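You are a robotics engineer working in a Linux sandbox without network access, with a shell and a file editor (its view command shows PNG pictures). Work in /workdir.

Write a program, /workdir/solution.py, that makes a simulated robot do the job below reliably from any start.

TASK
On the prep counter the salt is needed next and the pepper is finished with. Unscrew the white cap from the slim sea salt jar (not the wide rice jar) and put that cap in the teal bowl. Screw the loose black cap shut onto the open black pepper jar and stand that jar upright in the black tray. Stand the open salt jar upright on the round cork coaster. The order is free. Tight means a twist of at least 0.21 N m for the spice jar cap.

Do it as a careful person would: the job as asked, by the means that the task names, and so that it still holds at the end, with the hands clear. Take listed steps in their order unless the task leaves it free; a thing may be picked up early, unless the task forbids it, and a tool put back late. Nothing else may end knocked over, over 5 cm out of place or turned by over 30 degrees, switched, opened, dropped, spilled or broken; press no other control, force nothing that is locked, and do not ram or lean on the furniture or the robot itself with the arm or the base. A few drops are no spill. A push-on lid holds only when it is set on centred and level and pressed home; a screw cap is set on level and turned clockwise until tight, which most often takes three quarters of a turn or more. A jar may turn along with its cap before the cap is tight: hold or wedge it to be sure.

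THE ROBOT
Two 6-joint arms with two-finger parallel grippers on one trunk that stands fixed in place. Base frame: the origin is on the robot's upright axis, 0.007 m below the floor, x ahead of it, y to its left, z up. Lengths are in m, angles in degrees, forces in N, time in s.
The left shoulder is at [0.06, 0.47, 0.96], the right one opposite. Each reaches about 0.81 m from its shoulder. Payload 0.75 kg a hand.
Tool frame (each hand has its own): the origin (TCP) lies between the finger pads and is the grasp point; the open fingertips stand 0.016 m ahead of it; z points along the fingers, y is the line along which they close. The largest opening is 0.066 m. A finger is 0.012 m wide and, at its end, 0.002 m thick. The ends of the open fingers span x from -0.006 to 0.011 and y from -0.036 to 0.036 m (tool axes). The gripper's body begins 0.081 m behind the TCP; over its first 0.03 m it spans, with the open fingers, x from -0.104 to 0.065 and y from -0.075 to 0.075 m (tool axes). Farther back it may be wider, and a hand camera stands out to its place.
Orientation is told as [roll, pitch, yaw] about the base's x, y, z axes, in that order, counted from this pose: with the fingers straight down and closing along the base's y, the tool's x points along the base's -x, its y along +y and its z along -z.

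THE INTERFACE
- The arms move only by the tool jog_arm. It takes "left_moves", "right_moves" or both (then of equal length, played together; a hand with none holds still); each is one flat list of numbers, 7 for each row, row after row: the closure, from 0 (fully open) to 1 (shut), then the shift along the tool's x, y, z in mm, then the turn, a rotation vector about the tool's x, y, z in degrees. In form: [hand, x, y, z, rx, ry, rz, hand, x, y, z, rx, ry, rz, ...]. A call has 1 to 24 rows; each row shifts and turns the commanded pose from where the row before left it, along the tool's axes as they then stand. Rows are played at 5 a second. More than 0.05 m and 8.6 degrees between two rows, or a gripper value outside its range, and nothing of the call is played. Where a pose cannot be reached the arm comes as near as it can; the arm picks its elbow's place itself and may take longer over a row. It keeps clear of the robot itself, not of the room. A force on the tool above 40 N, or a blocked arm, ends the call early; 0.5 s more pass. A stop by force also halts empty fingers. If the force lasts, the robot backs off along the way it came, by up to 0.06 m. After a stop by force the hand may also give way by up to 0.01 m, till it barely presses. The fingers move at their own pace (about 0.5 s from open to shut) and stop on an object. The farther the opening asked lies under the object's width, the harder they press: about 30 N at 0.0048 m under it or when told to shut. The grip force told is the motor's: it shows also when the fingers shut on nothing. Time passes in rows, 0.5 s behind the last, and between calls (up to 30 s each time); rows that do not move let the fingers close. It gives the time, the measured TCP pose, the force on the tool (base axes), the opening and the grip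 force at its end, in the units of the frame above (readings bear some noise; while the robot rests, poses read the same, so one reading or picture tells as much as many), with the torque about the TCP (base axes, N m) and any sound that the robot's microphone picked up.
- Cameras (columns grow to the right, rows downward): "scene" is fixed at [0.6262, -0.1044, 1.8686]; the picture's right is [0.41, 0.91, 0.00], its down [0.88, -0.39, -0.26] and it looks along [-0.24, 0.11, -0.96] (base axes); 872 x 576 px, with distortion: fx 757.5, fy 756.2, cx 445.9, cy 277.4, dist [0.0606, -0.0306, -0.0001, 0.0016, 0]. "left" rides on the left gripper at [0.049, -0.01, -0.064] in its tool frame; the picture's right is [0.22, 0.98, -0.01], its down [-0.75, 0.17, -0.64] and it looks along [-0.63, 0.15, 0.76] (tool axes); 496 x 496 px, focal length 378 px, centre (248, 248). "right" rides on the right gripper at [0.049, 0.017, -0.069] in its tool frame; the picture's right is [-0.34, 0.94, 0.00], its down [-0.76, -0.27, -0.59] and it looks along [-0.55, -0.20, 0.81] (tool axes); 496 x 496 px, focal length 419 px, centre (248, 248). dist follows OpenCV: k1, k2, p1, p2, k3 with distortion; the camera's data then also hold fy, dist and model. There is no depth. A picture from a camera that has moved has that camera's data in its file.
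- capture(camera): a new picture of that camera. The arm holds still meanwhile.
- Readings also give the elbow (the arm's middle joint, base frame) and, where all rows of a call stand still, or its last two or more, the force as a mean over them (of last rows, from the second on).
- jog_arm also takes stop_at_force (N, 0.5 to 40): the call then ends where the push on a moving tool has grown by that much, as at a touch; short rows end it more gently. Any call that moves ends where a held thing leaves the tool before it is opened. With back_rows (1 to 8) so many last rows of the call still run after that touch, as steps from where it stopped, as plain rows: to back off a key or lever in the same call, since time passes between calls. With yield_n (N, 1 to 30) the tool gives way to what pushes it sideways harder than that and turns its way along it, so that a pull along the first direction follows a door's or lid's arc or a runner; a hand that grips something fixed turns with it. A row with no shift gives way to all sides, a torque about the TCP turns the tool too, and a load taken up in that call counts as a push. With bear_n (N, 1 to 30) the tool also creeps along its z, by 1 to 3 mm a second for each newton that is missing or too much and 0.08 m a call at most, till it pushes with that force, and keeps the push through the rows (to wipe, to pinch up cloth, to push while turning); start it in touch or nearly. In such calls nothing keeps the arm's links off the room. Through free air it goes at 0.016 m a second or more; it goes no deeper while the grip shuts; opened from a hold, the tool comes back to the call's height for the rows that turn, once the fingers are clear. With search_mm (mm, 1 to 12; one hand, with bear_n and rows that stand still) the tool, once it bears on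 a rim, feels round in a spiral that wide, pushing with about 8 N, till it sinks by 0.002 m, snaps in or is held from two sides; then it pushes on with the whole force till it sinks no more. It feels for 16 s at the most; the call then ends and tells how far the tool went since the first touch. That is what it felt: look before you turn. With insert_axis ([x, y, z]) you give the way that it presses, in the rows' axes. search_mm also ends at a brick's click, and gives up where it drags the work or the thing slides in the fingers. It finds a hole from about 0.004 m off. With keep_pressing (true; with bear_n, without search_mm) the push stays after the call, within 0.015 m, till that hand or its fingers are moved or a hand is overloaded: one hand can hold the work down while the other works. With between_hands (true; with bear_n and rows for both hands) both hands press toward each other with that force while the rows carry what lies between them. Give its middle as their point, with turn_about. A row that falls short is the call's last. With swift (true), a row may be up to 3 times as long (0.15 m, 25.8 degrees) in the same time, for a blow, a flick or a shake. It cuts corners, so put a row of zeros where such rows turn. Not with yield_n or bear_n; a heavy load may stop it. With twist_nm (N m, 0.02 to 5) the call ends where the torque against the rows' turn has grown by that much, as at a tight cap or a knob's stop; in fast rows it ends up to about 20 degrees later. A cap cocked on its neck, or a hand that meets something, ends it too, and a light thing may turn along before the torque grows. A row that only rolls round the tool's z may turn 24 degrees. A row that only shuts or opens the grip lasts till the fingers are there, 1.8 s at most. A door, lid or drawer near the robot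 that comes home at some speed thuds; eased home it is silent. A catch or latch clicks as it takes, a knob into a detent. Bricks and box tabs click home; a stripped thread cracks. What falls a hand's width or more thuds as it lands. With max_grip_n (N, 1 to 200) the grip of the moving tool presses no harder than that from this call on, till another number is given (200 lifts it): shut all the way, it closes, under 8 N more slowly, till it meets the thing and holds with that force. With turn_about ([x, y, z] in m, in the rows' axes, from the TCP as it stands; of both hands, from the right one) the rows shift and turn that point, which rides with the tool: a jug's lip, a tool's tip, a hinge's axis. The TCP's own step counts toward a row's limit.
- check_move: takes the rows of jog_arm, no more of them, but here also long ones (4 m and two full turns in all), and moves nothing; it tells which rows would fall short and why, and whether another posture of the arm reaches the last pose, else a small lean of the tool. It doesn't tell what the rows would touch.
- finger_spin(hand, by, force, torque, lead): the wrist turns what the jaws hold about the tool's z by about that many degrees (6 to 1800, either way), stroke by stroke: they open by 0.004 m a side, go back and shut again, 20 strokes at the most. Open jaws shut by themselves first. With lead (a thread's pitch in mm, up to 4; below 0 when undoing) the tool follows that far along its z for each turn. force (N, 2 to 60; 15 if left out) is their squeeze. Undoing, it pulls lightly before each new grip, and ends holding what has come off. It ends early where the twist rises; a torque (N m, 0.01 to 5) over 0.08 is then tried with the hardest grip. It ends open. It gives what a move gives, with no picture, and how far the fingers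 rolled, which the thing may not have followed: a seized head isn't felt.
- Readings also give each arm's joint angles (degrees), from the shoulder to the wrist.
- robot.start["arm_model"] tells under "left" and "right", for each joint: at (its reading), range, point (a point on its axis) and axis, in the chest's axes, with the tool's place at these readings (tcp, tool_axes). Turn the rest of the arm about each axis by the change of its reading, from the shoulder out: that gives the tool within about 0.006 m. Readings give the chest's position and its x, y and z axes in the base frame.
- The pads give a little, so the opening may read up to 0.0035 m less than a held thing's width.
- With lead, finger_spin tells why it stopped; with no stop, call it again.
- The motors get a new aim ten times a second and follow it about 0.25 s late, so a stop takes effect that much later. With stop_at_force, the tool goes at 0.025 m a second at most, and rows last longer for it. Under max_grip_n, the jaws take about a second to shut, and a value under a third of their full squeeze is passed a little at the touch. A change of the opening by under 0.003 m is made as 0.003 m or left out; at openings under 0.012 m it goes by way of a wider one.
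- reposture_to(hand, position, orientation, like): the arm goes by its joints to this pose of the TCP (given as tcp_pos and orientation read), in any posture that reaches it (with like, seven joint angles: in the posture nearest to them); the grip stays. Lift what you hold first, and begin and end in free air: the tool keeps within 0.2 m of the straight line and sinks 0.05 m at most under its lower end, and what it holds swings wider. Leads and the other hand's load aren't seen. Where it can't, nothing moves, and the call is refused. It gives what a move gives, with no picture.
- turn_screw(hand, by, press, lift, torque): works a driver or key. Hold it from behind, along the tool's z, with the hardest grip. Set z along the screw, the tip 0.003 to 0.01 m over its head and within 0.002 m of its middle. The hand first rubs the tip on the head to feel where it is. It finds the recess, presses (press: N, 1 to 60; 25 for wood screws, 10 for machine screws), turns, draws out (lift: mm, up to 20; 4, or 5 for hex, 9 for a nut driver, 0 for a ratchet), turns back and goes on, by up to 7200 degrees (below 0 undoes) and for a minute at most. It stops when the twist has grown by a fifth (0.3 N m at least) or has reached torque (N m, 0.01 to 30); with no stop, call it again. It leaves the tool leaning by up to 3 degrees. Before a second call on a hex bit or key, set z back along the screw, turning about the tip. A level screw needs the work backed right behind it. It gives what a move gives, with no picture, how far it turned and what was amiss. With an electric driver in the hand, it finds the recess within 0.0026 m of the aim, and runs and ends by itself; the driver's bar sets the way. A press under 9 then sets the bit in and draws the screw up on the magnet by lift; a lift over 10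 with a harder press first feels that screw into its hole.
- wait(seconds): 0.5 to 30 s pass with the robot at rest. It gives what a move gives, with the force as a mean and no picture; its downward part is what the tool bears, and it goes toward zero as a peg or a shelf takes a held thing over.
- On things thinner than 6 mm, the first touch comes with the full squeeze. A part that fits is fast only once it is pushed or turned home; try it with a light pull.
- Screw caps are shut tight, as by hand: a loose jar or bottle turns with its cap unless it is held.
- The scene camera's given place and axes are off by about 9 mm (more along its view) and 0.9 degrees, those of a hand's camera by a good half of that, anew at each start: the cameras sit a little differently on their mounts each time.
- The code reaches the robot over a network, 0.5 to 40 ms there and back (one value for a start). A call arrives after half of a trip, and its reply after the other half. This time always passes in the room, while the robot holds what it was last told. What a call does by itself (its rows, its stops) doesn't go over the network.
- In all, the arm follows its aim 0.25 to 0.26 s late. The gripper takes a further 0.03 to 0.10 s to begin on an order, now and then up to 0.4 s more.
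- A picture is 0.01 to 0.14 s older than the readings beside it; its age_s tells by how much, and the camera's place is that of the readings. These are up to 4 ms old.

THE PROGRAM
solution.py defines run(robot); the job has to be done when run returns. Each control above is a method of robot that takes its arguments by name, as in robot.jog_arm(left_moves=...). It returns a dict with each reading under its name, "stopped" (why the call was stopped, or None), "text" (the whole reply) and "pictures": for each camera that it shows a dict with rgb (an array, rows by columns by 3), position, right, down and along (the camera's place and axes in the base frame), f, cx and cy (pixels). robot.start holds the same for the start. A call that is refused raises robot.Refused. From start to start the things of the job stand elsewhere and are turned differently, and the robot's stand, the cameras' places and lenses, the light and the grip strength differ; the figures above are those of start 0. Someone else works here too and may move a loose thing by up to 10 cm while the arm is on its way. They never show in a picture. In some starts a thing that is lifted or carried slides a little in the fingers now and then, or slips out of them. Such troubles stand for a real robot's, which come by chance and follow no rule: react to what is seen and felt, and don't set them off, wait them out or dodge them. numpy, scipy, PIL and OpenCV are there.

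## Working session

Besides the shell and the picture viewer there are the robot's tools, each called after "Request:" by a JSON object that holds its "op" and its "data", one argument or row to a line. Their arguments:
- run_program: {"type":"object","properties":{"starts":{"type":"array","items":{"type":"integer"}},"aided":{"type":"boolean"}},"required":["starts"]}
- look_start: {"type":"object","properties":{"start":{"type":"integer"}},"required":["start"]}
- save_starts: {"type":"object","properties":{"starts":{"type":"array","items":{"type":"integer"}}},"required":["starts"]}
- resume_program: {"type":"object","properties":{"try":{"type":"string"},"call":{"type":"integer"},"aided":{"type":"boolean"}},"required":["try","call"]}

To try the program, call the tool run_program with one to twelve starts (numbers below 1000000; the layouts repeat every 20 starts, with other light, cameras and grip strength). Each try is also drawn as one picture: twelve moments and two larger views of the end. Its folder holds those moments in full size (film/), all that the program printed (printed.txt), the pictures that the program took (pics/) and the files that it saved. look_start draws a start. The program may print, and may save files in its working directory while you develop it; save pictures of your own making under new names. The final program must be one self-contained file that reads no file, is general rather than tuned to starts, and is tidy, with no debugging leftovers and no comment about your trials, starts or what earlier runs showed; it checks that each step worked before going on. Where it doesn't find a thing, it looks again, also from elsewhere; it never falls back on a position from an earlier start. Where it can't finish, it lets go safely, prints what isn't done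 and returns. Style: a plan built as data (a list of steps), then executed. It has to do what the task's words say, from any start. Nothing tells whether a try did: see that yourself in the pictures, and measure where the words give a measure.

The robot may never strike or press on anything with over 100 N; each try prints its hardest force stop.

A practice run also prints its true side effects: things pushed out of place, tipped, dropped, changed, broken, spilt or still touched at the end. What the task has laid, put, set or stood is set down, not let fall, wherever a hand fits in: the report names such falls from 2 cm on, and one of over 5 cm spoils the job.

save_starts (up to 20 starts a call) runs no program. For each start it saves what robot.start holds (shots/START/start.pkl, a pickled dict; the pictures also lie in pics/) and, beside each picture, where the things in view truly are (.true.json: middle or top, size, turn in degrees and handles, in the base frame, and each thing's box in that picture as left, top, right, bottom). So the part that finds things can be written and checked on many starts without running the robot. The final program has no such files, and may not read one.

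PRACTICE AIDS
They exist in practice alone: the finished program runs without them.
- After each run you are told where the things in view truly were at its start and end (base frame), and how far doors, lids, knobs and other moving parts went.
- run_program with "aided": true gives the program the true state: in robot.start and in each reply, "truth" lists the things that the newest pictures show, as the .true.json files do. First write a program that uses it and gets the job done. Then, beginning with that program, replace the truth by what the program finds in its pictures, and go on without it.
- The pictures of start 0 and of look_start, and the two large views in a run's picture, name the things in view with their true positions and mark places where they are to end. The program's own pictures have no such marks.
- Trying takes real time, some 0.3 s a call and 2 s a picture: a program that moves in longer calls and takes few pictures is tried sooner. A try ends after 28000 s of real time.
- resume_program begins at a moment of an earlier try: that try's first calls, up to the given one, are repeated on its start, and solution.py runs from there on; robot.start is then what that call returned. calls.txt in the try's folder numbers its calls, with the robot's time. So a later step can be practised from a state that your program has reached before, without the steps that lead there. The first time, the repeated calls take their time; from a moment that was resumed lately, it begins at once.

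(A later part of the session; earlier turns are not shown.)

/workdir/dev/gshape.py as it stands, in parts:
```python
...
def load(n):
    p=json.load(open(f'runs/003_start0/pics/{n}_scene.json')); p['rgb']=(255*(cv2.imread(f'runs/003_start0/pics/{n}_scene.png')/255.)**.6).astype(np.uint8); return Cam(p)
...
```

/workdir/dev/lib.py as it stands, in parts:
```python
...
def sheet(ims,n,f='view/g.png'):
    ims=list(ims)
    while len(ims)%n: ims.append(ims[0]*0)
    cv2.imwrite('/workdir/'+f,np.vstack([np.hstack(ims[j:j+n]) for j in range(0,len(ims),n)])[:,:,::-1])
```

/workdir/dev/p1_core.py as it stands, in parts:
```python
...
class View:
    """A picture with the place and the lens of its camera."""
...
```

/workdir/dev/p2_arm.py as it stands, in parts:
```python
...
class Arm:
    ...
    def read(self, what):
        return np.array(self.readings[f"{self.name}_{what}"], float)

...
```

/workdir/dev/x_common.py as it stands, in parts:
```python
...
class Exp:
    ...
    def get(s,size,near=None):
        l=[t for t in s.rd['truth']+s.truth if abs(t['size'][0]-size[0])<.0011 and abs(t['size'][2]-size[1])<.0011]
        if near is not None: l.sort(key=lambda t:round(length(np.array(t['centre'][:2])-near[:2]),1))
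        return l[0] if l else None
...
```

```bash
cd /workdir && cat dev/p2_arm.py
```

```text
# ---------------------------------------------------------------- the arms

@dataclass(frozen=True)
class Pose:
    """A tool pose whose fingers point away from the shoulder, `dip` degrees downward."""
    position: np.ndarray
    dip: float = 90.0
    roll: float = 0.0

    def raised(self, height):
        return replace(self, position=self.position + height * UP)


class Arm:
    """One arm: its kinematics, its calibration and its moves."""

    def __init__(self, robot, name, readings):
        self.robot, self.name, self.readings = robot, name, readings
        self.side = 1 if name == "right" else -1
        self.signs = np.array([self.side, 1, 1, self.side, 1, self.side])
        self.shoulder = np.add(robot.start["arm_model"][name]["point"][1], readings["chest position"])
        self.offsets = np.zeros(6)          # true joint angles less those that are read
        self.mount_error = np.zeros(6)      # the camera's true shift and turn on its bracket
        self.aim = self.joints()
        self.heading = np.zeros(6)          # the way that each joint last went
        self.opening = FULL_OPENING
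        self.goal = None
        self.stopped = None
        view = View(robot.start["pictures"][name])
        position, axes = self.read_frame()
        self.mount = axes.T @ (view.position - position), axes.T @ view.axes

    def read(self, what):
        return np.array(self.readings[f"{self.name}_{what}"], float)

    def read_frame(self):
        axes = Rotation.from_euler("xyz", self.read("orientation"), degrees=True).as_matrix()
        return self.read("tcp_pos"), axes @ about_y(180)

    def chain(self, joints):
        """Elbow, wrist and tool axes at these joint angles."""
        upper = about_z(joints[0]) @ about_y(joints[1])
        lower = upper @ about_y(joints[2])
        elbow = self.shoulder + upper @ ELBOW
        axes = lower @ about_z(joints[3]) @ about_y(joints[4]) @ about_z(joints[5])
        return elbow, elbow + FOREARM * lower[:, 2], axes

    def forward(self, joints):
        _, wrist, axes = self.chain(joints)
        return wrist + WRIST_TO_TCP * axes[:, 2], axes

    def levers(self, joints):
        """How far the TCP goes for one degree of each joint."""
        return np.array([self.forward(joints + step)[0] - self.forward(joints - step)[0]
                         for step in np.eye(6) / 2]).T

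    def joints(self):
        """The joint readings, sharpened by the finer reading of the TCP."""
        joints = self.read("joint angles")[[0, 1, 3, 4, 5, 6]] * self.signs
        levers = self.levers(joints)
        miss = self.read("tcp_pos") - self.forward(joints)[0]
        return joints + levers.T @ np.linalg.solve(levers @ levers.T + 2e-6 * np.eye(3), miss)

    def frame(self):
        """The tool's true position and axes."""
        return self.forward(self.joints() + self.offsets)

    def true_mount(self, error):
        return self.mount[0] + error[:3], turn(error[3:]) @ self.mount[1]

    def camera_frame(self, told, joints, offsets, mount_error):
        """The camera's true position and axes, from those that its picture tells."""
        read_position, read_axes = self.forward(joints)
        position, axes = self.forward(joints + offsets)
        told_axes = told[1] @ self.mount[1].T
        position = position + told[0] - told_axes @ self.mount[0] - read_position
        axes = axes @ read_axes.T @ told_axes
        shift, tilt = self.true_mount(mount_error)
        return position + axes @ shift, axes @ tilt

    def bearing(self, position):
        away = np.asarray(position)[..., :2] - self.shoulder[:2]
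        return np.degrees(np.arctan2(away[..., 1], away[..., 0]))

    def axes_at(self, pose):
        return about_z(self.bearing(pose.position)) @ about_y(90 + pose.dip) @ about_z(pose.roll)

    def inverse(self, pose):
        """True joint angles for a pose, or for one with an array of positions."""
        away = pose.position - self.shoulder
        cos, sin = cos_sin(pose.dip)
        out, up = length(away[..., :2]) - WRIST_TO_TCP * cos, away[..., 2] + WRIST_TO_TCP * sin
        upper, crook = length(ELBOW), np.arctan2(ELBOW[0], ELBOW[2])
        bend = np.arccos(np.clip((out ** 2 + up ** 2 - upper ** 2 - FOREARM ** 2)
                                 / (2 * upper * FOREARM), -1, 1))
        lean = np.arctan2(out, up) - np.arctan2(FOREARM * np.sin(bend), upper + FOREARM * np.cos(bend))
        shoulder, elbow = np.degrees(lean - crook), np.degrees(bend + crook)
        return np.stack(np.broadcast_arrays(self.bearing(pose.position), shoulder, elbow, 0.0,
                                            90 + pose.dip - shoulder - elbow, pose.roll), -1)

    def reaches(self, pose):
        joints = self.inverse(pose) - self.offsets
        return ((joints >= [-100, -60, 24, -90, -90, -168]) & (joints <= [100, 66, 155, 90, 123, 168])).all(-1)

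    def call(self, control, **arguments):
        reply = control(**arguments)
        self.readings.update(reply)
        self.stopped = reply["stopped"]
        if self.stopped or "out of reach" in reply["text"]:
            self.aim, self.heading = self.joints(), np.zeros(6)
            return False
        return True

    def play(self, aims, **options):
        """Lead the motors through these joint angles. Tells whether they got to the end."""
        closure = float(np.clip(1 - self.opening / FULL_OPENING, 0, 1))
        for first in range(0, len(aims), 24):
            rows = []
            for aim in aims[first:first + 24]:
                (start, axes), (end, end_axes) = self.forward(self.aim), self.forward(aim)
                rows += [closure, *(1000 * axes.T @ (end - start)), *turn_vector(axes.T @ end_axes)]
                self.aim = aim
            if not self.call(self.robot.jog_arm, **{f"{self.name}_moves": [float(v) for v in rows]}, **options):
                return False
        return True

    def advance(self, changes, **options):
        """Turn the joints by one change after another, taking up the friction where one reverses."""
        aims = [self.aim]
        for change in changes:
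            heading = np.where(abs(change) > 0.02, np.sign(change), self.heading)
            aims.append(aims[-1] + change + (heading - self.heading) * JOINT_PLAY)
            self.heading = heading
        return self.play(aims[1:] + aims[-1:], **options)

    def swing(self, pose):
        """Go to a pose by the joints, through free air."""
        aim = self.inverse(pose) - self.offsets
        position, axes = self.forward(aim)
        angles = Rotation.from_matrix(axes @ about_y(180)).as_euler("xyz", degrees=True)
        heading = np.clip(aim - self.aim, -1, 1)
        if not self.call(self.robot.reposture_to, hand=self.name, position=position.tolist(),
                         orientation=angles.tolist(), like=np.insert(aim * self.signs, 2, 0).tolist()):
            raise Setback(f"the {self.name} arm was stopped on its way")
        self.aim, self.heading, self.goal = aim, heading, pose

    def glide(self, *poses, pace=0.015):
        """Go through poses on straight lines, `pace` metres a row."""
        path = [self.goal]
        for pose in poses:
            last = path[-1]
            count = int(np.ceil(max(length(pose.position - last.position) / pace, 1,
                                    np.hypot(pose.dip - last.dip, pose.roll - last.roll) / 4.5)))
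            path += [Pose(last.position + t * (pose.position - last.position),
                          last.dip + t * (pose.dip - last.dip), last.roll + t * (pose.roll - last.roll))
                     for t in np.arange(1, count + 1) / count]
        self.goal = path[-1]
        if not self.advance(np.diff([self.inverse(pose) for pose in path], axis=0)):
            self.stay()
            raise Setback(f"the {self.name} arm fell short: {self.stopped or 'out of reach'}")

    def stay(self):
        """Take the place where the tool is as its goal."""
        joints = self.joints() + self.offsets
        self.goal = Pose(self.forward(joints)[0], joints[[1, 2, 4]].sum() - 90, joints[5])

    def settle(self, tolerance=0.0005):
        """Correct the aim until the tool truly is at its goal."""
        target, before = self.inverse(self.goal) - self.offsets, None
        for _ in range(10):
            joints = self.joints()
            error = target - joints
            if length(self.frame()[0] - self.goal.position) < tolerance and abs(error[[1, 2, 4]].sum()) < 0.6:
                break
            error[abs(error) * np.maximum(length(self.levers(joints).T), 0.001) < tolerance / 3] = 0
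            if before is not None:
                error += 0.1 * np.sign(error) * (abs(joints - before) < 0.04)
            before = joints
            if not self.advance([np.clip(error, -2, 2)]):
                raise Setback(f"the {self.name} arm cannot settle: {self.stopped or 'out of reach'}")

    def creep(self, pose, stride=0.012, tolerance=0.0005):
        """Go to a pose close by, keeping true to the straight line."""
        start = self.goal.position
        count = int(np.ceil(max(length(pose.position - start) / stride, 1)))
        for index in range(1, count + 1):
            self.glide(replace(pose, position=start + (pose.position - start) * index / count), pace=0.004)
            self.settle(tolerance if index == count else 0.0015)

    def set_opening(self, opening, force=200):
        self.opening = opening
        self.play([self.aim] * 3, max_grip_n=force)
        return float(self.read("width"))

    def roll_to(self, roll, pace=20, **options):
        """Turn the wrist alone. Tells whether it got there."""
        count = int(np.ceil(max(abs(roll - self.goal.roll) / pace, 1)))
        change = np.eye(6)[5] * (roll - self.goal.roll) / count
        self.goal = replace(self.goal, roll=roll)
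        return self.advance([change] * count, **options)
```

```bash
cd /workdir && cat dev/p3_calib.py dev/p4_vision.py
```

```text
# ---------------------------------------------------------------- calibration

class Calibration:
    """Finds the true joint angles, camera places and counter height.

    The hand cameras' pictures of the counter's speckles are matched to the scene
    camera's, and each hand camera is also set against its own fingers.
    """
    CELL = 0.0015
    PATCH = 10
    SCENE_SPREAD = [0.009, 0.009, 0.018, 0.7, 0.7, 0.7, 0.015]
    ARM_SPREAD = [1.5, 0.5, 0.7, 3, 3, 3] + [0.005] * 3 + [0.4] * 3

    def __init__(self, scene, arms):
        self.scene, self.arms = scene, arms
        self.plane = at_height(grid(np.arange(0.22, 0.82, self.CELL), np.arange(-0.6, 0.6, self.CELL)),
                               COUNTER_GUESS)
        self.speckles = self.texture(scene)
        self.sightings = []
        self.pictures = {arm: [] for arm in arms}
        self.fingers = {}
        self.scene_frame = scene.position, scene.axes
        self.counter = COUNTER_GUESS

    def texture(self, view):
        flat = view.unwarp(np.log(view.grey + 20), self.plane)
        return np.clip(cv2.GaussianBlur(flat, (0, 0), 0.8) - cv2.GaussianBlur(flat, (0, 0), 3), -0.15, 0.15)

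    def match_patches(self, view, reach, least):
        """Points of the scene camera's counter, and the pixels at which a hand's view shows them."""
        own, half = self.texture(view), self.PATCH
        padded = np.pad(self.speckles, reach)
        cells = grid(*[np.arange(half, size - half, half) for size in own.shape]).reshape(-1, 2)
        centres = view.project(self.plane[cells[:, 0], cells[:, 1]])
        shown = view.inside(centres, 20)
        points, pixels = [], []
        for (row, column), pixel in zip(cells[shown], centres[shown]):
            patch = own[row - half:row + half + 1, column - half:column + half + 1]
            if patch.std() < 0.012:
                continue
            area = padded[row - half:row + half + 2 * reach + 1, column - half:column + half + 2 * reach + 1]
            scores = cv2.matchTemplate(area, patch, cv2.TM_CCOEFF_NORMED)
            _, best, _, (j, i) = cv2.minMaxLoc(scores)
            if best > least and 0 < min(i, j) and max(i, j) < 2 * reach:
                low, high = scores[[i - 1, i], [j, j - 1]], scores[[i + 1, i], [j, j + 1]]
                shift = np.array([i, j]) - reach + (high - low) / (2 * (2 * best - low - high) + 1e-9)
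                points.append(self.plane[row, column] + at_height(shift * self.CELL, 0))
                pixels.append(pixel)
        return np.array(points), np.array(pixels)

    def add(self, arm, view):
        """Take in a picture of a hand's camera. Tells whether the counter was recognised in it."""
        told = view.position, view.axes
        self.pictures[arm].append(view)
        for reach, least, slack in ((40, 0.5, 2.0), (6, 0.6, 1.0), (3, 0.7, 0.5)):
            points, pixels = self.match_patches(view, reach, least)
            if len(points) < 10:
                return False
            _, good = cv2.findHomography(pixels, points[:, :2] / self.CELL, cv2.RANSAC, slack)
            if good is None or good.sum() < 10:
                return False
            points, pixels = points[good.ravel() > 0], pixels[good.ravel() > 0]
            spin, shift = cv2.solvePnPRefineLM(points, pixels, view.lens, view.distortion,
                                               cv2.Rodrigues(view.axes.T)[0],
                                               (-view.axes.T @ view.position).reshape(3, 1))
            view.axes = cv2.Rodrigues(spin)[0].T
            view.position = -view.axes @ shift.ravel()
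        if len(points) < 40 or length(view.position - told[0]) > 0.1:
            return False
        rays = (points - self.scene.position) @ self.scene.axes
        self.sightings.append((arm, view, told, arm.joints(), rays, pixels))
        return True

    @staticmethod
    def finger_outline(view, width, position, axes):
        """Pixels along the fingers' edges and their outward normals, for a camera at this mount."""
        one = FINGER_EDGES + [0, width / 2, 0]
        edges = np.concatenate([one * [1, -1, 1], one[:, ::-1]])
        share = np.linspace(0.15, 0.85, 10)[:, None]
        points = edges[:, :1] * (1 - share) + edges[:, 1:] * share
        pixels = view.pixels((points - position[..., None, None, :]) @ axes)
        normals = (pixels[..., -1:, ::-1] - pixels[..., :1, ::-1]) * [1, -1]
        return pixels, normals / length(normals)[..., None]

    def finger_errors(self, arm, mount_error):
        view, width, found, good = self.fingers[arm]
        pixels, normals = self.finger_outline(view, width, *arm.true_mount(mount_error))
        return soften(((found - pixels) * normals).sum(-1)[good] / 0.6)

    def find_fingers(self, arm):
        """Find the open fingers' edges in the blend of a hand's pictures."""
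        view, width = self.pictures[arm][0], float(arm.read("width"))
        blend = cv2.GaussianBlur(np.mean([shot.grey for shot in self.pictures[arm]], 0), (0, 0), 1)
        shifts = grid(*[np.arange(-0.015, 0.0151, 0.0015)] * 3).reshape(-1, 3)
        pixels, normals = self.finger_outline(view, width, arm.mount[0] + shifts, arm.mount[1])
        rise = sample(np.sqrt(blend), pixels + 5 * normals) - sample(np.sqrt(blend), pixels - 5 * normals)
        error = np.r_[shifts[np.clip(rise, -3, 3).mean((1, 2)).argmax()], 0, 0, 0]
        for reach in (9, 5, 3):
            pixels, normals = self.finger_outline(view, width, *arm.true_mount(error))
            found, rise = strongest_edges(blend, pixels, normals, reach)
            self.fingers[arm] = view, width, found, (rise > 10) & view.inside(found)
            error = least_squares(lambda e: np.r_[self.finger_errors(arm, e), e / self.ARM_SPREAD[6:]],
                                  error, x_scale=self.ARM_SPREAD[6:]).x
        return error

    def apply(self, values):
        self.scene_frame = self.scene.position + values[:3], turn(values[3:6]) @ self.scene.axes
        self.counter = COUNTER_GUESS + values[6]
        for arm, own in zip(self.arms, values[7:].reshape(-1, 12)):
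            arm.offsets, arm.mount_error = own[:6], own[6:]

    def sighting_errors(self, sighting):
        arm, view, told, joints, rays, pixels = sighting
        origin, rays = self.scene_frame[0], rays @ self.scene_frame[1].T
        points = origin + rays * (self.counter - origin[2]) / rays[:, 2:]
        position, axes = arm.camera_frame(told, joints, arm.offsets, arm.mount_error)
        return (view.pixels((points - position) @ axes) - pixels).ravel() / np.sqrt(len(pixels))

    def solve(self):
        """Fit everything to all the pictures, leaving out any that does not agree with the rest."""
        spread = np.array(self.SCENE_SPREAD + self.ARM_SPREAD * len(self.arms))
        guess = np.concatenate([np.zeros(7)] + [np.r_[np.zeros(6), self.find_fingers(arm)] for arm in self.arms])

        def errors(scaled):
            self.apply(scaled * spread)
            return np.concatenate([scaled] + [self.finger_errors(arm, arm.mount_error) for arm in self.arms]
                                  + [2 * self.sighting_errors(sighting) for sighting in self.sightings])

        while all(sum(sighting[0] is arm for sighting in self.sightings) >= 4 for arm in self.arms):
            self.apply(least_squares(errors, guess / spread, method="lm", ftol=1e-4).x * spread)
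            misfits = [length(self.sighting_errors(sighting)) for sighting in self.sightings]
            if max(misfits) < 4:
                return
            del self.sightings[int(np.argmax(misfits))]
        raise Setback("the hand cameras did not recognise the counter")


# ---------------------------------------------------------------- finding things

def ramp(value, zero, one):
    return np.clip((value - zero) / (one - zero), 0, 1)


def mean_seen(values):
    """The mean of those samples that are in sight."""
    seen = np.isfinite(values)
    return np.where(seen, values, 0).sum(0) / np.maximum(seen.sum(0), 1)


class Probe:
    """Reads a view all round each cell of a level grid; colours are relative to the counter's."""
    BORDER = 0.115
    COUNTER = grid(np.arange(0.34, 0.58, 0.004), np.arange(-0.45, 0.45, 0.004))

    def __init__(self, view, counter, height, area, cell):
        self.cell, self.pad = cell, int(self.BORDER / cell)
        plane = grid(*[np.arange(low - self.pad * cell, high + self.pad * cell, cell)
                       for low, high in zip(*area)])
        self.cells = plane[self.pad:-self.pad, self.pad:-self.pad]
        shown = at_height(self.COUNTER, counter)
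        colours = view.unwarp(view.rgb, shown)[view.sees(shown)]
        if len(colours) < 200:
            colours = view.rgb[view.clear > 0.5]
        colours = colours[np.argsort(colours.sum(1))[len(colours) // 3:]]
        points = at_height(plane, counter + height)
        flat = (view.unwarp(view.rgb, points) + np.float32(4)) / (np.median(colours, 0) + 4).astype(np.float32)
        flat[~view.sees(points)] = np.nan
        self.light = flat.mean(2)
        self.red = np.log(flat[..., 0] / flat[..., 1])
        self.yellow = np.log(flat[..., 1] / flat[..., 2])
        self.in_sight = 1.0

    def at(self, layer, offsets):
        rows, columns = self.cells.shape[:2]
        corners = np.round(offsets[:, :2] / self.cell).astype(int) + self.pad
        values = np.stack([layer[i:i + rows, j:j + columns] for i, j in corners])
        self.in_sight = np.isfinite(values).mean(0)
        return values

    def rings(self, layer, *radii):
        return self.at(layer, np.concatenate([circle(radius, count=24) for radius in radii]))

    def disc(self, radius):
        """Brightness of a disc, its unevenness, and its surroundings' brightness relative to it."""
        inner = self.rings(self.light, 0.25 * radius, 0.55 * radius, 0.8 * radius)
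        level = mean_seen(inner) + 1e-3
        return level, mean_seen(abs(inner - level)), self.rings(self.light, radius + 0.004) / level

    def patch(self, layer, radius):
        """How well a disc is filled with a colour that ends at its edge."""
        inner = mean_seen(self.rings(layer, 0.3 * radius, 0.6 * radius, 0.88 * radius))
        return inner * (1 - mean_seen(self.rings(layer, 1.1 * radius + 0.002)))


def white_disc(probe, radius):
    tint = np.hypot(*[mean_seen(probe.rings(layer, radius / 2)) for layer in (probe.red, probe.yellow)])
    level, uneven, around = probe.disc(radius)
    return (ramp(level, 0.9, 1.1) * ramp(uneven, 0.07, 0.015) * ramp(tint, 0.2, 0.12)
            * mean_seen(ramp(around, 0.98, 0.9)))


def black_disc(probe, radius):
    tint = np.hypot(*[mean_seen(probe.rings(layer, radius / 2)) for layer in (probe.red, probe.yellow)])
    level, uneven, around = probe.disc(radius)
    return (ramp(level, 0.85, 0.65) * ramp(uneven, 0.045, 0.012) * ramp(tint, 0.35, 0.2)
            * mean_seen(ramp(around, 1.1, 1.35)))


def dark_ring(probe, radius):
    ring = np.fmin(probe.rings(probe.light, radius - 0.0025), probe.rings(probe.light, radius - 0.0015))
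    inner = probe.rings(probe.light, radius - 0.007, radius - 0.012) / (mean_seen(ring) + 1e-3)
    tint = np.hypot(*[mean_seen(probe.rings(layer, radius - 0.002)) for layer in (probe.red, probe.yellow)])
    around = probe.rings(probe.light, radius + 0.004) / ring
    return (mean_seen(ramp(ring, 0.8, 0.55)) * ramp(mean_seen(ramp(inner, 1.05, 1.25)), -0.1, 0.25)
            * ramp(tint, 0.35, 0.2) * mean_seen(ramp(around, 1.05, 1.35)))


def coloured_disc(probe, radius):
    return probe.patch(ramp(abs(probe.red), 0.27, 0.36), radius)


def cork_disc(probe, radius):
    return probe.patch(ramp(probe.yellow, 0.1, 0.2) * ramp(probe.red, 0.34, 0.26) * ramp(probe.red, -0.04, 0.02),
                       radius)


def teal_rim(probe, radius):
    inner = mean_seen(ramp(probe.rings(probe.light, 0.6 * radius, 0.75 * radius), 0.7, 0.95))
    rim = np.fmin.reduce([probe.rings(probe.red, radius + step) for step in np.arange(-0.004, 0.0041, 0.001)])
    return inner * mean_seen(ramp(rim, -0.06, -0.16))


def tray_outline(inset, yaw=0.0):
    """Points round the tray's rim, drawn in by `inset`."""
    along, across = np.linspace(-0.055, 0.055, 7), np.linspace(-0.035, 0.035, 5)
    half = np.r_[np.c_[along, np.full(7, 0.055 - inset)], np.c_[np.full(5, 0.075 - inset), across]]
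    return at_height(np.r_[half, -half], 0) @ about_z(yaw).T


def black_oblong(probe, _, yaw):
    dark = ramp(probe.light, 0.6, 0.4)
    inner = mean_seen(probe.at(dark, np.r_[tray_outline(0.005, yaw), circle(0.025, count=8)]))
    return inner * (1 - mean_seen(probe.at(dark, tray_outline(-0.007, yaw))))


@dataclass(frozen=True)
class Kind:
    """What a thing measures, and the mark by which it is known."""
    name: str
    radius: float
    height: float
    mark: object
    mark_radius: float
    mark_height: float


SALT = Kind("salt jar", 0.021, 0.096, white_disc, 0.0195, 0.096)
OPEN_SALT = Kind("open salt jar", 0.021, 0.093, dark_ring, 0.021, 0.078)
WHITE_CAP = Kind("white cap", 0.0195, 0.016, white_disc, 0.0195, 0.016)
PEPPER = Kind("pepper jar", 0.023, 0.103, dark_ring, 0.023, 0.086)
SHUT_PEPPER = Kind("shut pepper jar", 0.023, 0.106, black_disc, 0.021, 0.106)
BLACK_CAP = Kind("black cap", 0.021, 0.018, black_disc, 0.021, 0.018)
COASTER = Kind("coaster", 0.0485, 0.007, cork_disc, 0.0485, 0.007)
BOWL = Kind("bowl", 0.062, 0.054, teal_rim, 0.061, 0.053)
TRAY = Kind("tray", 0.087, 0.03, black_oblong, 0.087, 0.028)
BYSTANDERS = (Kind("rice jar", 0.0465, 0.113, white_disc, 0.0465, 0.113),
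              Kind("lentil jar", 0.0465, 0.113, coloured_disc, 0.0465, 0.113),
              Kind("other spice jar", 0.023, 0.106, coloured_disc, 0.021, 0.106))
WORKTOP = np.array([[0.24, -0.52], [0.82, 0.46]])


@dataclass
class Place:
    """Where a thing stands: the middle of its foot."""
    position: np.ndarray
    yaw: float = 0.0
    score: float = 1.0


def detect(view, counter, kind, area=WORKTOP, floor=0.0, in_sight=0.7, least=0.5):
    """All places in an area at which a view shows a kind of thing, the best first."""
    probe = Probe(view, counter, floor + kind.mark_height, area, 0.0015 if kind.radius < 0.03 else 0.002)
    if kind is TRAY:
        turned = np.stack([kind.mark(probe, kind.mark_radius, yaw) * (probe.in_sight >= in_sight)
                           for yaw in range(0, 180, 5)])
        scores, yaws = turned.max(0), 5.0 * turned.argmax(0)
    else:
        scores = kind.mark(probe, kind.mark_radius) * (probe.in_sight >= in_sight)
        yaws = np.zeros_like(scores)
    places = []
    while scores.max() > least and len(places) < 4:
        best = np.unravel_index(scores.argmax(), scores.shape)
        distance = length(probe.cells - probe.cells[best])
        weights = np.maximum(scores - 0.9 * scores[best], 0) * (distance < kind.radius)
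        centre = (probe.cells * weights[..., None]).sum((0, 1)) / weights.sum()
        places.append(Place(at_height(centre, counter + floor), yaws[best], scores[best]))
        scores[distance < 1.5 * kind.radius] = 0
    return places


def bare_counter(view, counter, cells):
    """Which cells of a grid show nothing but the counter's speckles."""
    probe = Probe(view, counter, 0.0, (cells[0, 0], cells[-1, -1]), 0.002)
    light = np.log(np.nan_to_num(probe.light, nan=1.0))
    grain = abs(cv2.GaussianBlur(light, (0, 0), 0.7) - cv2.medianBlur(light, 5))
    grain = ndimage.median_filter(grain, 9)
    typical = np.median(sample(grain, ((Probe.COUNTER - cells[0, 0]) / probe.cell + probe.pad)[..., ::-1]))
    plain = (np.hypot(probe.red, probe.yellow) < 0.15) & (abs(cv2.blur(light, (5, 5)) + 0.15) < 0.55)
    bare = cv2.blur((plain & (grain > 0.45 * typical)).astype(np.float32), (7, 7))
    return sample(bare, ((cells - cells[0, 0]) / probe.cell + probe.pad)[..., ::-1]) > 0.5


def cap_edges(kind, towards):
    """A cap's outline, from its top's middle, for a camera that lies `towards`.

    Gives points and, for each, the way to its brighter side.
    """
    outward = circle(1.0, count=72)
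    facing = outward @ towards > kind.mark_radius
    points = kind.mark_radius * outward
    if kind.mark is white_disc:
        return points[~facing], -outward[~facing]
    return points - BLACK_CAP.height * facing[:, None] * UP, outward


def ring_edges(kind, _):
    """Both edges of the dark ring at an open jar's shoulder, as in cap_edges."""
    outward = circle(1.0, count=72)
    return np.r_[kind.mark_radius * outward, 0.83 * kind.mark_radius * outward], np.r_[outward, -outward]


def measure(views, kind, foot):
    """Where a thing's foot is, from the edges of its mark in close views; None if they do not fit."""
    edges = ring_edges if kind.mark is dark_ring else cap_edges
    start = foot + kind.mark_height * UP
    spread = np.array([0.01, 0.01, 0.003, 0.02])        # of the place, and of the size as a share
    values = np.zeros(4)
    for reach in (0.003, 0.002, 0.001):
        matches, expected = [], 0
        for view in views:
            centre = start + values[:3]
            points, brighter = edges(kind, view.position - centre)
            where = centre + points * (1 + values[3])
            pixels = view.project(where)
            normals = (view.project(where + 1e-4 * np.cross(UP, brighter)) - pixels)[:, ::-1] * [-1, 1]
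            normals /= length(normals)[:, None]
            scale = view.lens[0, 0] / length(view.position - centre)
            image = np.sqrt(cv2.GaussianBlur(view.grey, (0, 0), 1))
            found, rise = strongest_edges(image, pixels, normals, reach * scale)
            good = view.sees(where) & (rise > 0.2)
            expected += view.sees(where).sum()
            matches.append((view, points[good], found[good], normals[good] / (0.0002 * scale)))

        def errors(trial):
            misses = [((view.project(start + trial[:3] + points * (1 + trial[3])) - found) * normals).sum(1)
                      for view, points, found, normals in matches]
            return np.r_[3 * trial / spread, soften(np.concatenate(misses))]

        values = least_squares(errors, values, x_scale=spread).x
    agreeing = (abs(errors(values)[4:]) < 1.5).sum()
    trace("measure", kind.name, values * 1000, agreeing, expected)
    return foot + values[:3] if agreeing >= max(15, 0.45 * expected) else None
```

```bash
cd /workdir && cat dev/x_common.py dev/lib.py dev/tdet.py; tail -90 solution.py
```

```text
import pickle
np.set_printoptions(precision=2,suppress=True,linewidth=200)
class Exp:
    def __init__(s,robot):
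        s.robot=robot; s.rd=dict(robot.start); s.R,s.L=s.arms=[Arm(robot,n,s.rd) for n in('right','left')]; s.log=[]
    def park(s,a): a.swing(Pose(np.array([.3,a.shoulder[1],1.15])))
    def calib(s):
        for a in s.arms: s.park(a); print(a.joints()-a.aim)
        pic=s.robot.capture(camera='scene')['pictures']['scene']
        c=s.cal=Calibration(View(pic),s.arms)
        for a in s.arms:
            for x,y,z,dip,roll in [(.42,.3,1.1,90,-70),(.42,.3,1.1,90,30),(.45,.2,1.08,90,130),(.36,.08,1.08,90,40),(.42,-.06,1.08,62,0),(.33,.1,1.1,65,10),(.36,.25,1.08,70,-10)]:
                a.swing(Pose(np.array([x,-a.side*y,z]),dip,a.side*roll)); a.play([a.aim])
                print(c.add(a,View(s.robot.capture(camera=a.name)['pictures'][a.name])),a.joints()-a.aim,s.rd['t'])
            s.park(a)
        c.solve(); s.z=c.counter
        print('counter',round(c.counter,4),[(a.offsets,a.mount_error*[1e3,1e3,1e3,1,1,1]) for a in s.arms],np.array([length(c.sighting_errors(x)) for x in c.sightings]))
    def look(s,a,tag=''):
        n=a.name if a else 'scene'
        r=s.robot.capture(camera=n); v=View(r['pictures'][n]); s.truth=r.get('truth')
        v.position,v.axes=a.camera_frame((v.position,v.axes),a.joints(),a.offsets,a.mount_error) if a else s.cal.scene_frame
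        s.log.append(dict(tag=tag,cam=n,view=dict(v.__dict__,grey=None,clear=None),truth=s.truth,frames={b.name:b.frame() for b in s.arms},widths={b.name:b.read('width') for b in s.arms}))
        return v
    def get(s,size,near=None):
        l=[t for t in s.rd['truth']+s.truth if abs(t['size'][0]-size[0])<.0011 and abs(t['size'][2]-size[1])<.0011]
        if near is not None: l.sort(key=lambda t:round(length(np.array(t['centre'][:2])-near[:2]),1))
        return l[0] if l else None
    def say(s,a,tag=''):
        p,R=a.frame(); print(tag,a.name,s.rd['t'],'err',(p-a.goal.position)*1000,turn_vector(R@a.axes_at(a.goal).T).round(1),'F',a.read('ft_force'),'T',a.read('torque'),'w',a.read('width')*1000,a.read('gripper_force'),a.stopped)
    def tell(s,*ts):
        print('    ',[(t['centre'],t['yaw'],t['tilt']) for t in ts if t])
    def relay(s,a,src,dst,dip=50,h=.055,dz=0):
        g=Pose(at_height(src,s.z+h),dip); a.swing(g.raised(.1)); a.settle(.002); a.glide(g.raised(.07)); a.settle(.001); s.look(a,'hoverjar'); s.look(None,'hoverjar')
        a.creep(g,.03); s.say(a,'at'); a.set_opening(0); s.say(a,'grip'); s.look(a,'gripjar')
        d=Pose(at_height(dst,s.z+h+dz),dip)
        a.glide(g.raised(.03+dz)); s.say(a,'lift'); a.glide(d.raised(.03)); s.say(a,'over'); s.look(a,'carryjar'); s.look(None,'carryjar'); a.creep(d.raised(.005)); s.say(a)
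        for k in range(5):
            a.glide(a.goal.raised(-.002)); s.say(a,'down')
        a.set_opening(.066); s.say(a,'open'); a.glide(d.raised(.1))
    def hold(s,a,xy,dip=12):
        cam=a.mount[0]; c,sn=cos_sin(dip); h=(cam[0]+.018)*c-(.017-cam[2])*sn+.006; print('hold h',h,cam,a.mount_error)
        g=Pose(at_height(np.array(xy[:2])-.004*np.array(cos_sin(a.bearing(xy))),s.z+h),dip)
        a.swing(g.raised(.13)); s.say(a,'swung'); print(a.joints()); a.glide(g.raised(.07)); a.settle(.001); s.look(None,'hoverhold'); a.creep(g,.025); s.say(a,'hold'); print(a.joints()); s.look(a,'hold'); a.set_opening(0); s.say(a,'held'); s.look(a,'held')
import glob,pickle,json,sys,time
for _f in sorted(glob.glob('/workdir/dev/p[0-9]_*.py')): exec(compile(open(_f).read(),_f,'exec'))
np.set_printoptions(precision=2,suppress=True,linewidth=200)
def mkview(d):
    v=View.__new__(View); v.__dict__.update(d); v.grey=v.rgb.astype(np.float32).mean(2)
    if v.clear is None: v.clear=np.ones(v.grey.shape,np.float32)
    v.clear=v.clear.astype(np.float32)
    return v
def draw(im,v,P,col=(255,0,0),k=1):
    for u in v.project(P).reshape(-1,2):
        if abs(u).max()<3000: cv2.circle(im,(int(((u[0]+.5)*k-.5)*16),int(((u[1]+.5)*k-.5)*16)),14,col,-1,cv2.LINE_AA,4)
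def sheet(ims,n,f='view/g.png'):
    ims=list(ims)
    while len(ims)%n: ims.append(ims[0]*0)
    cv2.imwrite('/workdir/'+f,np.vstack([np.hstack(ims[j:j+n]) for j in range(0,len(ims),n)])[:,:,::-1])
exec(open('dev/lib.py').read())
ims=[]
for i in map(int,sys.argv[1:]):
    s=pickle.load(open(f'shots/{i}/start.pkl','rb'));T=json.load(open(f'shots/{i}/pics/000_scene.true.json'))['things']; z=T[0]['foot_top_z'][0]
    v=View(s['pictures']['scene']); out=f'{i:3d}';t0=time.time()
    c=detect(v,z,COASTER,least=.2)[0]; off=c.position[:2]-T[5]['centre'][:2]; v.position[:2]-=off
    for k,j in((SALT,0),(PEPPER,3),(BLACK_CAP,6),(COASTER,5),(BOWL,2),(TRAY,4)):
        P=detect(v,z,k,least=.1); d=[length(p.position[:2]-T[j]['centre'][:2]) for p in P]
        out+=' | %s %.2f %.2f %2.0f'%(k.name[:4],max([p.score for p,e in zip(P,d) if e<.015]+[0]),max([p.score for p,e in zip(P,d) if e>=.015]+[0]),min(d+[.099])*1000)
    for k in BYSTANDERS: out+=' |'+','.join('%.0f'%(p.score*100) for p in detect(v,z,k,least=.35))
    print(out,'%.1fs'%(time.time()-t0))
    cells=grid(np.arange(.2,.8,.004),np.arange(-.6,.6,.004)); b=bare_counter(v,z,cells); im=v.unwarp(v.rgb,at_height(cells,z)); im[b,1]=255; ims.append(im)
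sheet(ims,5)
        origin, rays = self.scene_frame[0], rays @ self.scene_frame[1].T
        points = origin + rays * (self.counter - origin[2]) / rays[:, 2:]
        position, axes = arm.camera_frame(told, joints, arm.offsets, arm.mount_error)
        return (view.pixels((points - position) @ axes) - pixels).ravel() / np.sqrt(len(pixels))

    def solve(self):
        """Fit everything to all the pictures, leaving out any that does not agree with the rest."""
        spread = np.array(self.SCENE_SPREAD + self.ARM_SPREAD * len(self.arms))
        guess = np.concatenate([np.zeros(7)] + [np.r_[np.zeros(6), self.find_fingers(arm)] for arm in self.arms])

        def errors(scaled):
            self.apply(scaled * spread)
            return np.concatenate([scaled] + [self.finger_errors(arm, arm.mount_error) for arm in self.arms]
                                  + [2 * self.sighting_errors(sighting) for sighting in self.sightings])

        while all(sum(sighting[0] is arm for sighting in self.sightings) >= 4 for arm in self.arms):
            self.apply(least_squares(errors, guess / spread, method="lm", ftol=1e-4).x * spread)
            misfits = [length(self.sighting_errors(sighting)) for sighting in self.sightings]
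            if max(misfits) < 4:
                return
            del self.sightings[int(np.argmax(misfits))]
        raise Setback("the hand cameras did not recognise the counter")


import pickle
np.set_printoptions(precision=2,suppress=True,linewidth=200)
class Exp:
    def __init__(s,robot):
        s.robot=robot; s.rd=dict(robot.start); s.R,s.L=s.arms=[Arm(robot,n,s.rd) for n in('right','left')]; s.log=[]
    def park(s,a): a.swing(Pose(np.array([.3,a.shoulder[1],1.15])))
    def calib(s):
        for a in s.arms: s.park(a); print(a.joints()-a.aim)
        pic=s.robot.capture(camera='scene')['pictures']['scene']
        c=s.cal=Calibration(View(pic),s.arms)
        for a in s.arms:
            for x,y,z,dip,roll in [(.42,.3,1.1,90,-70),(.42,.3,1.1,90,30),(.45,.2,1.08,90,130),(.36,.08,1.08,90,40),(.42,-.06,1.08,62,0),(.33,.1,1.1,65,10),(.36,.25,1.08,70,-10)]:
                a.swing(Pose(np.array([x,-a.side*y,z]),dip,a.side*roll)); a.play([a.aim])
                print(c.add(a,View(s.robot.capture(camera=a.name)['pictures'][a.name])),a.joints()-a.aim,s.rd['t'])
            s.park(a)
        c.solve(); s.z=c.counter
        print('counter',round(c.counter,4),[(a.offsets,a.mount_error*[1e3,1e3,1e3,1,1,1]) for a in s.arms],np.array([length(c.sighting_errors(x)) for x in c.sightings]))
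    def look(s,a,tag=''):
        n=a.name if a else 'scene'
        r=s.robot.capture(camera=n); v=View(r['pictures'][n]); s.truth=r.get('truth')
        v.position,v.axes=a.camera_frame((v.position,v.axes),a.joints(),a.offsets,a.mount_error) if a else s.cal.scene_frame
        s.log.append(dict(tag=tag,cam=n,view=dict(v.__dict__,grey=None,clear=None),truth=s.truth,frames={b.name:b.frame() for b in s.arms},widths={b.name:b.read('width') for b in s.arms}))
        return v
    def get(s,size,near=None):
        l=[t for t in s.rd['truth']+s.truth if abs(t['size'][0]-size[0])<.0011 and abs(t['size'][2]-size[1])<.0011]
        if near is not None: l.sort(key=lambda t:round(length(np.array(t['centre'][:2])-near[:2]),1))
        return l[0] if l else None
    def say(s,a,tag=''):
        p,R=a.frame(); print(tag,a.name,s.rd['t'],'err',(p-a.goal.position)*1000,turn_vector(R@a.axes_at(a.goal).T).round(1),'F',a.read('ft_force'),'T',a.read('torque'),'w',a.read('width')*1000,a.read('gripper_force'),a.stopped)
    def tell(s,*ts):
        print('    ',[(t['centre'],t['yaw'],t['tilt']) for t in ts if t])
    def relay(s,a,src,dst,dip=50,h=.055,dz=0):
        g=Pose(at_height(src,s.z+h),dip); a.swing(g.raised(.1)); a.settle(.002); a.glide(g.raised(.07)); a.settle(.001); s.look(a,'hoverjar'); s.look(None,'hoverjar')
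        a.creep(g,.03); s.say(a,'at'); a.set_opening(0); s.say(a,'grip'); s.look(a,'gripjar')
        d=Pose(at_height(dst,s.z+h+dz),dip)
        a.glide(g.raised(.03+dz)); s.say(a,'lift'); a.glide(d.raised(.03)); s.say(a,'over'); s.look(a,'carryjar'); s.look(None,'carryjar'); a.creep(d.raised(.005)); s.say(a)
        for k in range(5):
            a.glide(a.goal.raised(-.002)); s.say(a,'down')
        a.set_opening(.066); s.say(a,'open'); a.glide(d.raised(.1))
    def hold(s,a,xy,dip=12):
        cam=a.mount[0]; c,sn=cos_sin(dip); h=(cam[0]+.018)*c-(.017-cam[2])*sn+.006; print('hold h',h,cam,a.mount_error)
        g=Pose(at_height(np.array(xy[:2])-.004*np.array(cos_sin(a.bearing(xy))),s.z+h),dip)
        a.swing(g.raised(.13)); s.say(a,'swung'); print(a.joints()); a.glide(g.raised(.07)); a.settle(.001); s.look(None,'hoverhold'); a.creep(g,.025); s.say(a,'hold'); print(a.joints()); s.look(a,'hold'); a.set_opening(0); s.say(a,'held'); s.look(a,'held')
def run(robot):
    s=Exp(robot); R,L=s.arms
    try:
        s.calib(); s.look(None); SJ,SC=(.042,.093),(.039,.016)
        W=np.array(s.get(SJ)['centre'])
        s.hold(R,W); s.look(None); s.tell(s.get(SJ),s.get(SC)); W=np.array(s.get(SC)['centre'])
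        mid=L.bearing(W)-R.bearing(W); print('mid',mid)
        g=Pose(at_height(W,s.z+.099),90,mid+40)
        L.swing(Pose(at_height(W-.08*at_height(cos_sin(L.bearing(W)),0),s.z+.17),90,mid+40)); L.glide(g.raised(.03)); L.settle(); s.say(L,'hover'); s.look(L,'hovercap'); s.look(R); s.look(None)
        L.roll_to(mid-40); s.say(L); s.look(L,'hovercap'); s.look(R); s.look(None); L.roll_to(mid+40)
        L.set_opening(.052); L.creep(g); s.say(L,'at'); s.look(L,'atcap'); s.look(R)
        for k in range(9):
            L.set_opening(0); s.say(L,'grip'); s.say(R)
            if k==0:
                for j in range(1,7): L.roll_to(mid+40-3*j); s.say(L); s.tell(s.get(SJ),s.get(SC))
            L.roll_to(mid-40,10); s.say(L,'turned'); s.look(None); s.tell(s.get(SJ),s.get(SC))
            if k==8: break
            L.set_opening(.05); s.tell(s.get(SJ),s.get(SC)); L.roll_to(mid+40); s.say(L,'back')
        for k in range(6):
            L.glide(L.goal.raised(.004)); s.say(L,'lift'); s.say(R); s.tell(s.get(SJ),s.get(SC))
        s.look(L,'lifted'); s.look(R,'lifted')
    finally:
        pickle.dump(s.log,open('log.pkl','wb')); print(' '*3000)
```

```bash
cd /workdir && python3 - <<'E'
import json
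for i in range(20):
    T=json.load(open(f'shots/{i}/pics/000_scene.true.json'))['things']
    print(i,' '.join('%s(%.2f,%.2f)'%(n,*T[j]['centre'][:2]) for n,j in (('salt',0),('pep',3),('cap',6),('coast',5),('bowl',2),('tray',4))),'yaw',T[4]['yaw'])
T=json.load(open(f'shots/2/pics/000_scene.true.json'))
for t in T['things']: print(t)
print([k for k in T])
E
ls runs/005_start2; tail -c 3000 runs/005_start2/calls.txt | head -20
```

```text
0 salt(0.51,0.13) pep(0.48,-0.18) cap(0.42,-0.03) coast(0.54,-0.04) bowl(0.68,0.20) tray(0.47,0.26) yaw 117.0
1 salt(0.45,-0.05) pep(0.53,-0.38) cap(0.34,-0.19) coast(0.46,-0.15) bowl(0.62,0.03) tray(0.48,0.18) yaw 122.0
2 salt(0.37,0.07) pep(0.53,-0.24) cap(0.37,-0.06) coast(0.49,-0.05) bowl(0.66,0.15) tray(0.38,0.27) yaw -47.0
3 salt(0.50,0.09) pep(0.38,-0.19) cap(0.34,-0.07) coast(0.49,-0.10) bowl(0.63,0.17) tray(0.45,0.33) yaw 44.0
4 salt(0.34,-0.04) pep(0.45,-0.26) cap(0.38,-0.23) coast(0.47,-0.16) bowl(0.63,0.06) tray(0.38,0.11) yaw 18.0
5 salt(0.40,0.07) pep(0.52,-0.22) cap(0.39,-0.06) coast(0.52,-0.05) bowl(0.61,0.17) tray(0.40,0.19) yaw 148.0
6 salt(0.50,0.08) pep(0.54,-0.29) cap(0.38,-0.14) coast(0.55,-0.13) bowl(0.66,0.10) tray(0.36,0.12) yaw -2.0
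7 salt(0.51,0.09) pep(0.42,-0.14) cap(0.41,0.00) coast(0.56,-0.09) bowl(0.67,0.25) tray(0.39,0.28) yaw -62.0
8 salt(0.39,-0.04) pep(0.50,-0.23) cap(0.36,-0.17) coast(0.52,-0.07) bowl(0.63,0.14) tray(0.43,0.13) yaw 70.0
9 salt(0.49,0.06) pep(0.38,-0.29) cap(0.34,-0.06) coast(0.47,-0.19) bowl(0.58,0.13) tray(0.35,0.16) yaw -158.0
10 salt(0.39,0.11) pep(0.46,-0.26) cap(0.40,-0.10) coast(0.47,0.01) bowl(0.60,0.18) tray(0.36,0.24) yaw 77.0
11 salt(0.52,0.10) pep(0.44,-0.22) cap(0.42,-0.08) coast(0.54,-0.11) bowl(0.70,0.12) tray(0.38,0.19) yaw 102.0
12 salt(0.41,0.07) pep(0.48,-0.15) cap(0.43,-0.03) coast(0.53,0.04) bowl(0.69,0.18) tray(0.52,0.27) yaw -121.0
13 salt(0.35,0.09) pep(0.50,-0.19) cap(0.39,-0.15) coast(0.50,-0.10) bowl(0.61,0.13) tray(0.38,0.23) yaw 177.0
14 salt(0.36,-0.02) pep(0.44,-0.31) cap(0.40,-0.19) coast(0.46,-0.10) bowl(0.64,0.09) tray(0.42,0.11) yaw -124.0
15 salt(0.43,-0.02) pep(0.43,-0.18) cap(0.37,-0.11) coast(0.53,-0.07) bowl(0.71,0.13) tray(0.48,0.30) yaw -151.0
16 salt(0.53,-0.09) pep(0.47,-0.30) cap(0.32,-0.17) coast(0.37,-0.08) bowl(0.61,0.09) tray(0.38,0.21) yaw 27.0
17 salt(0.43,0.13) pep(0.47,-0.25) cap(0.36,-0.10) coast(0.50,-0.10) bowl(0.68,0.13) tray(0.38,0.27) yaw -99.0
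18 salt(0.38,-0.06) pep(0.38,-0.35) cap(0.38,-0.25) coast(0.47,-0.15) bowl(0.64,0.04) tray(0.40,0.21) yaw 57.0
19 salt(0.38,-0.03) pep(0.49,-0.32) cap(0.34,-0.19) coast(0.52,-0.17) bowl(0.59,0.11) tray(0.34,0.10) yaw -160.0
{'name': 'spice jar', 'centre': [0.374, 0.065, 0.95], 'size': [0.042, 0.042, 0.093], 'yaw': 178.0, 'tilt': 0, 'foot_top_z': [0.903, 0.996], 'box': [420, 239, 447, 261]}
{'name': 'spice jar cap', 'centre': [0.374, 0.065, 0.992], 'size': [0.039, 0.039, 0.016], 'yaw': 178.0, 'tilt': 0, 'foot_top_z': [0.983, 1.0], 'box': [421, 228, 446, 254]}
{'name': 'bowl', 'centre': [0.664, 0.147, 0.929], 'size': [0.121, 0.118, 0.052], 'yaw': -82.0, 'tilt': 0, 'foot_top_z': [0.903, 0.955], 'box': [577, 231, 651, 305]}
{'name': 'spice jar', 'centre': [0.529, -0.241, 0.955], 'size': [0.046, 0.046, 0.103], 'yaw': 166.0, 'tilt': 0, 'foot_top_z': [0.903, 1.006], 'box': [432, 437, 461, 472]}
{'name': 'takeout tray', 'centre': [0.38, 0.274, 0.918], 'size': [0.15, 0.11, 0.03], 'yaw': -47.0, 'tilt': 0, 'foot_top_z': [0.903, 0.933], 'box': [443, 89, 527, 187]}
{'name': 'coaster', 'centre': [0.488, -0.052, 0.906], 'size': [0.1, 0.1, 0.007], 'yaw': 77.0, 'tilt': 0, 'foot_top_z': [0.903, 0.91], 'box': [438, 308, 496, 366]}
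{'name': 'spice jar cap', 'centre': [0.372, -0.058, 0.912], 'size': [0.042, 0.042, 0.018], 'yaw': -90.0, 'tilt': 0, 'foot_top_z': [0.903, 0.921], 'box': [390, 301, 416, 326]}
{'name': 'lentil jar lid', 'centre': [0.58, -0.139, 1.008], 'size': [0.093, 0.093, 0.016], 'yaw': -100.0, 'tilt': 0, 'foot_top_z': [1.0, 1.016], 'box': [472, 380, 535, 443]}
{'name': 'lentil jar', 'centre': [0.58, -0.139, 0.958], 'size': [0.08, 0.079, 0.11], 'yaw': -100.0, 'tilt': 0, 'foot_top_z': [0.903, 1.013]}
{'name': 'spice jar cap', 'centre': [0.611, 0.045, 1.001], 'size': [0.042, 0.042, 0.018], 'yaw': -97.0, 'tilt': 0, 'foot_top_z': [0.992, 1.01], 'box': [551, 297, 580, 324]}
{'name': 'rice jar lid', 'centre': [0.63, -0.047, 1.008], 'size': [0.093, 0.093, 0.016], 'yaw': -97.0, 'tilt': 0, 'foot_top_z': [1.0, 1.016], 'box': [525, 339, 587, 400]}
{'name': 'spice jar', 'centre': [0.611, 0.045, 0.955], 'size': [0.046, 0.046, 0.103], 'yaw': -97.0, 'tilt': 0, 'foot_top_z': [0.903, 1.006], 'box': [542, 297, 570, 326]}
{'name': 'rice jar', 'centre': [0.63, -0.047, 0.958], 'size': [0.08, 0.079, 0.11], 'yaw': -97.0, 'tilt': 0, 'foot_top_z': [0.903, 1.013], 'box': [522, 348, 533, 385]}
{'name': 'banana piece', 'centre': [0.604, -0.252, 0.916], 'size': [0.03, 0.03, 0.017], 'yaw': -97.0, 'tilt': 0, 'foot_top_z': [0.907, 0.924], 'box': [476, 466, 494, 486]}
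{'name': 'banana piece', 'centre': [0.598, -0.299, 0.916], 'size': [0.03, 0.03, 0.017], 'yaw': -77.0, 'tilt': 0, 'foot_top_z': [0.907, 0.924], 'box': [461, 492, 480, 512]}
['time_s', 'things']
calls.txt
film
film.png
log.pkl
pics
printed.txt
solution.py
6 17.4 s reposture_to
17 18.2 s jog_arm
18 18.2 s capture
19 20.7 s reposture_to
20 21.4 s jog_arm
21 21.5 s capture
22 23.1 s reposture_to
23 23.9 s jog_arm
24 23.9 s capture
25 25.9 s reposture_to
26 27.5 s reposture_to
27 28.3 s jog_arm
28 28.3 s capture
29 31.0 s reposture_to
30 31.7 s jog_arm
31 31.7 s capture
32 34.1 s reposture_to
33 34.9 s jog_arm
34 34.9 s capture
35 37.1 s reposture_to
```

View /workdir/shots/2/pics/000_scene.png

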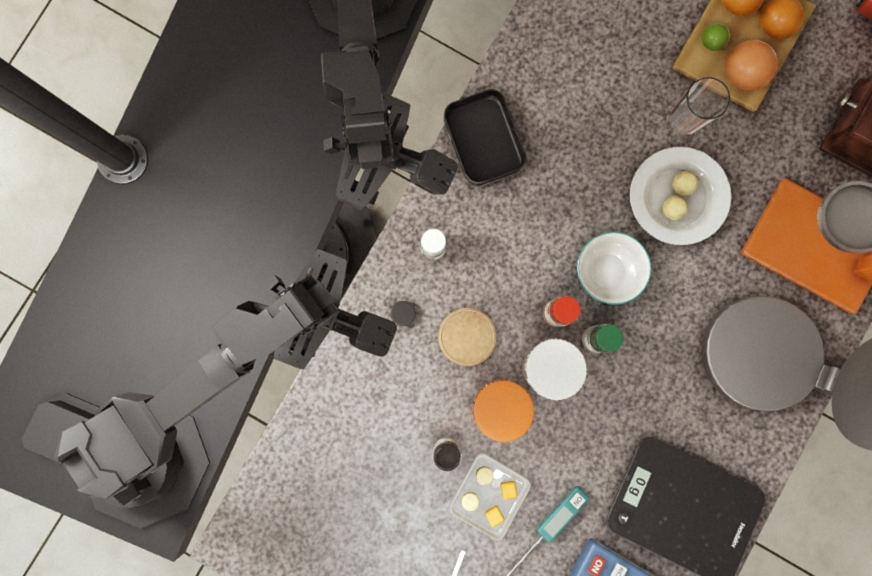

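```bash
cd /workdir && cat > dev/crops.py <<'E'
exec(open('dev/lib.py').read())
ims=[]
for j in (3,6):
  for i in range(20):
    s=pickle.load(open(f'shots/{i}/start.pkl','rb'));T=json.load(open(f'shots/{i}/pics/000_scene.true.json'))['things']; z=T[0]['foot_top_z'][0]
    v=View(s['pictures']['scene']); b=T[j].get('box') or [100,100,120,120]; u=np.array([b[0]+b[2],b[1]+b[3]])/2
    c=cv2.getRectSubPix(v.rgb,(64,64),tuple(u)); c=cv2.resize(c,None,fx=3,fy=3,interpolation=cv2.INTER_CUBIC); cv2.putText(c,str(i),(2,14),0,.5,(255,255,0)); ims.append(c)
sheet(ims,8)
E
python3 dev/crops.py
```

```text
(no output)
```

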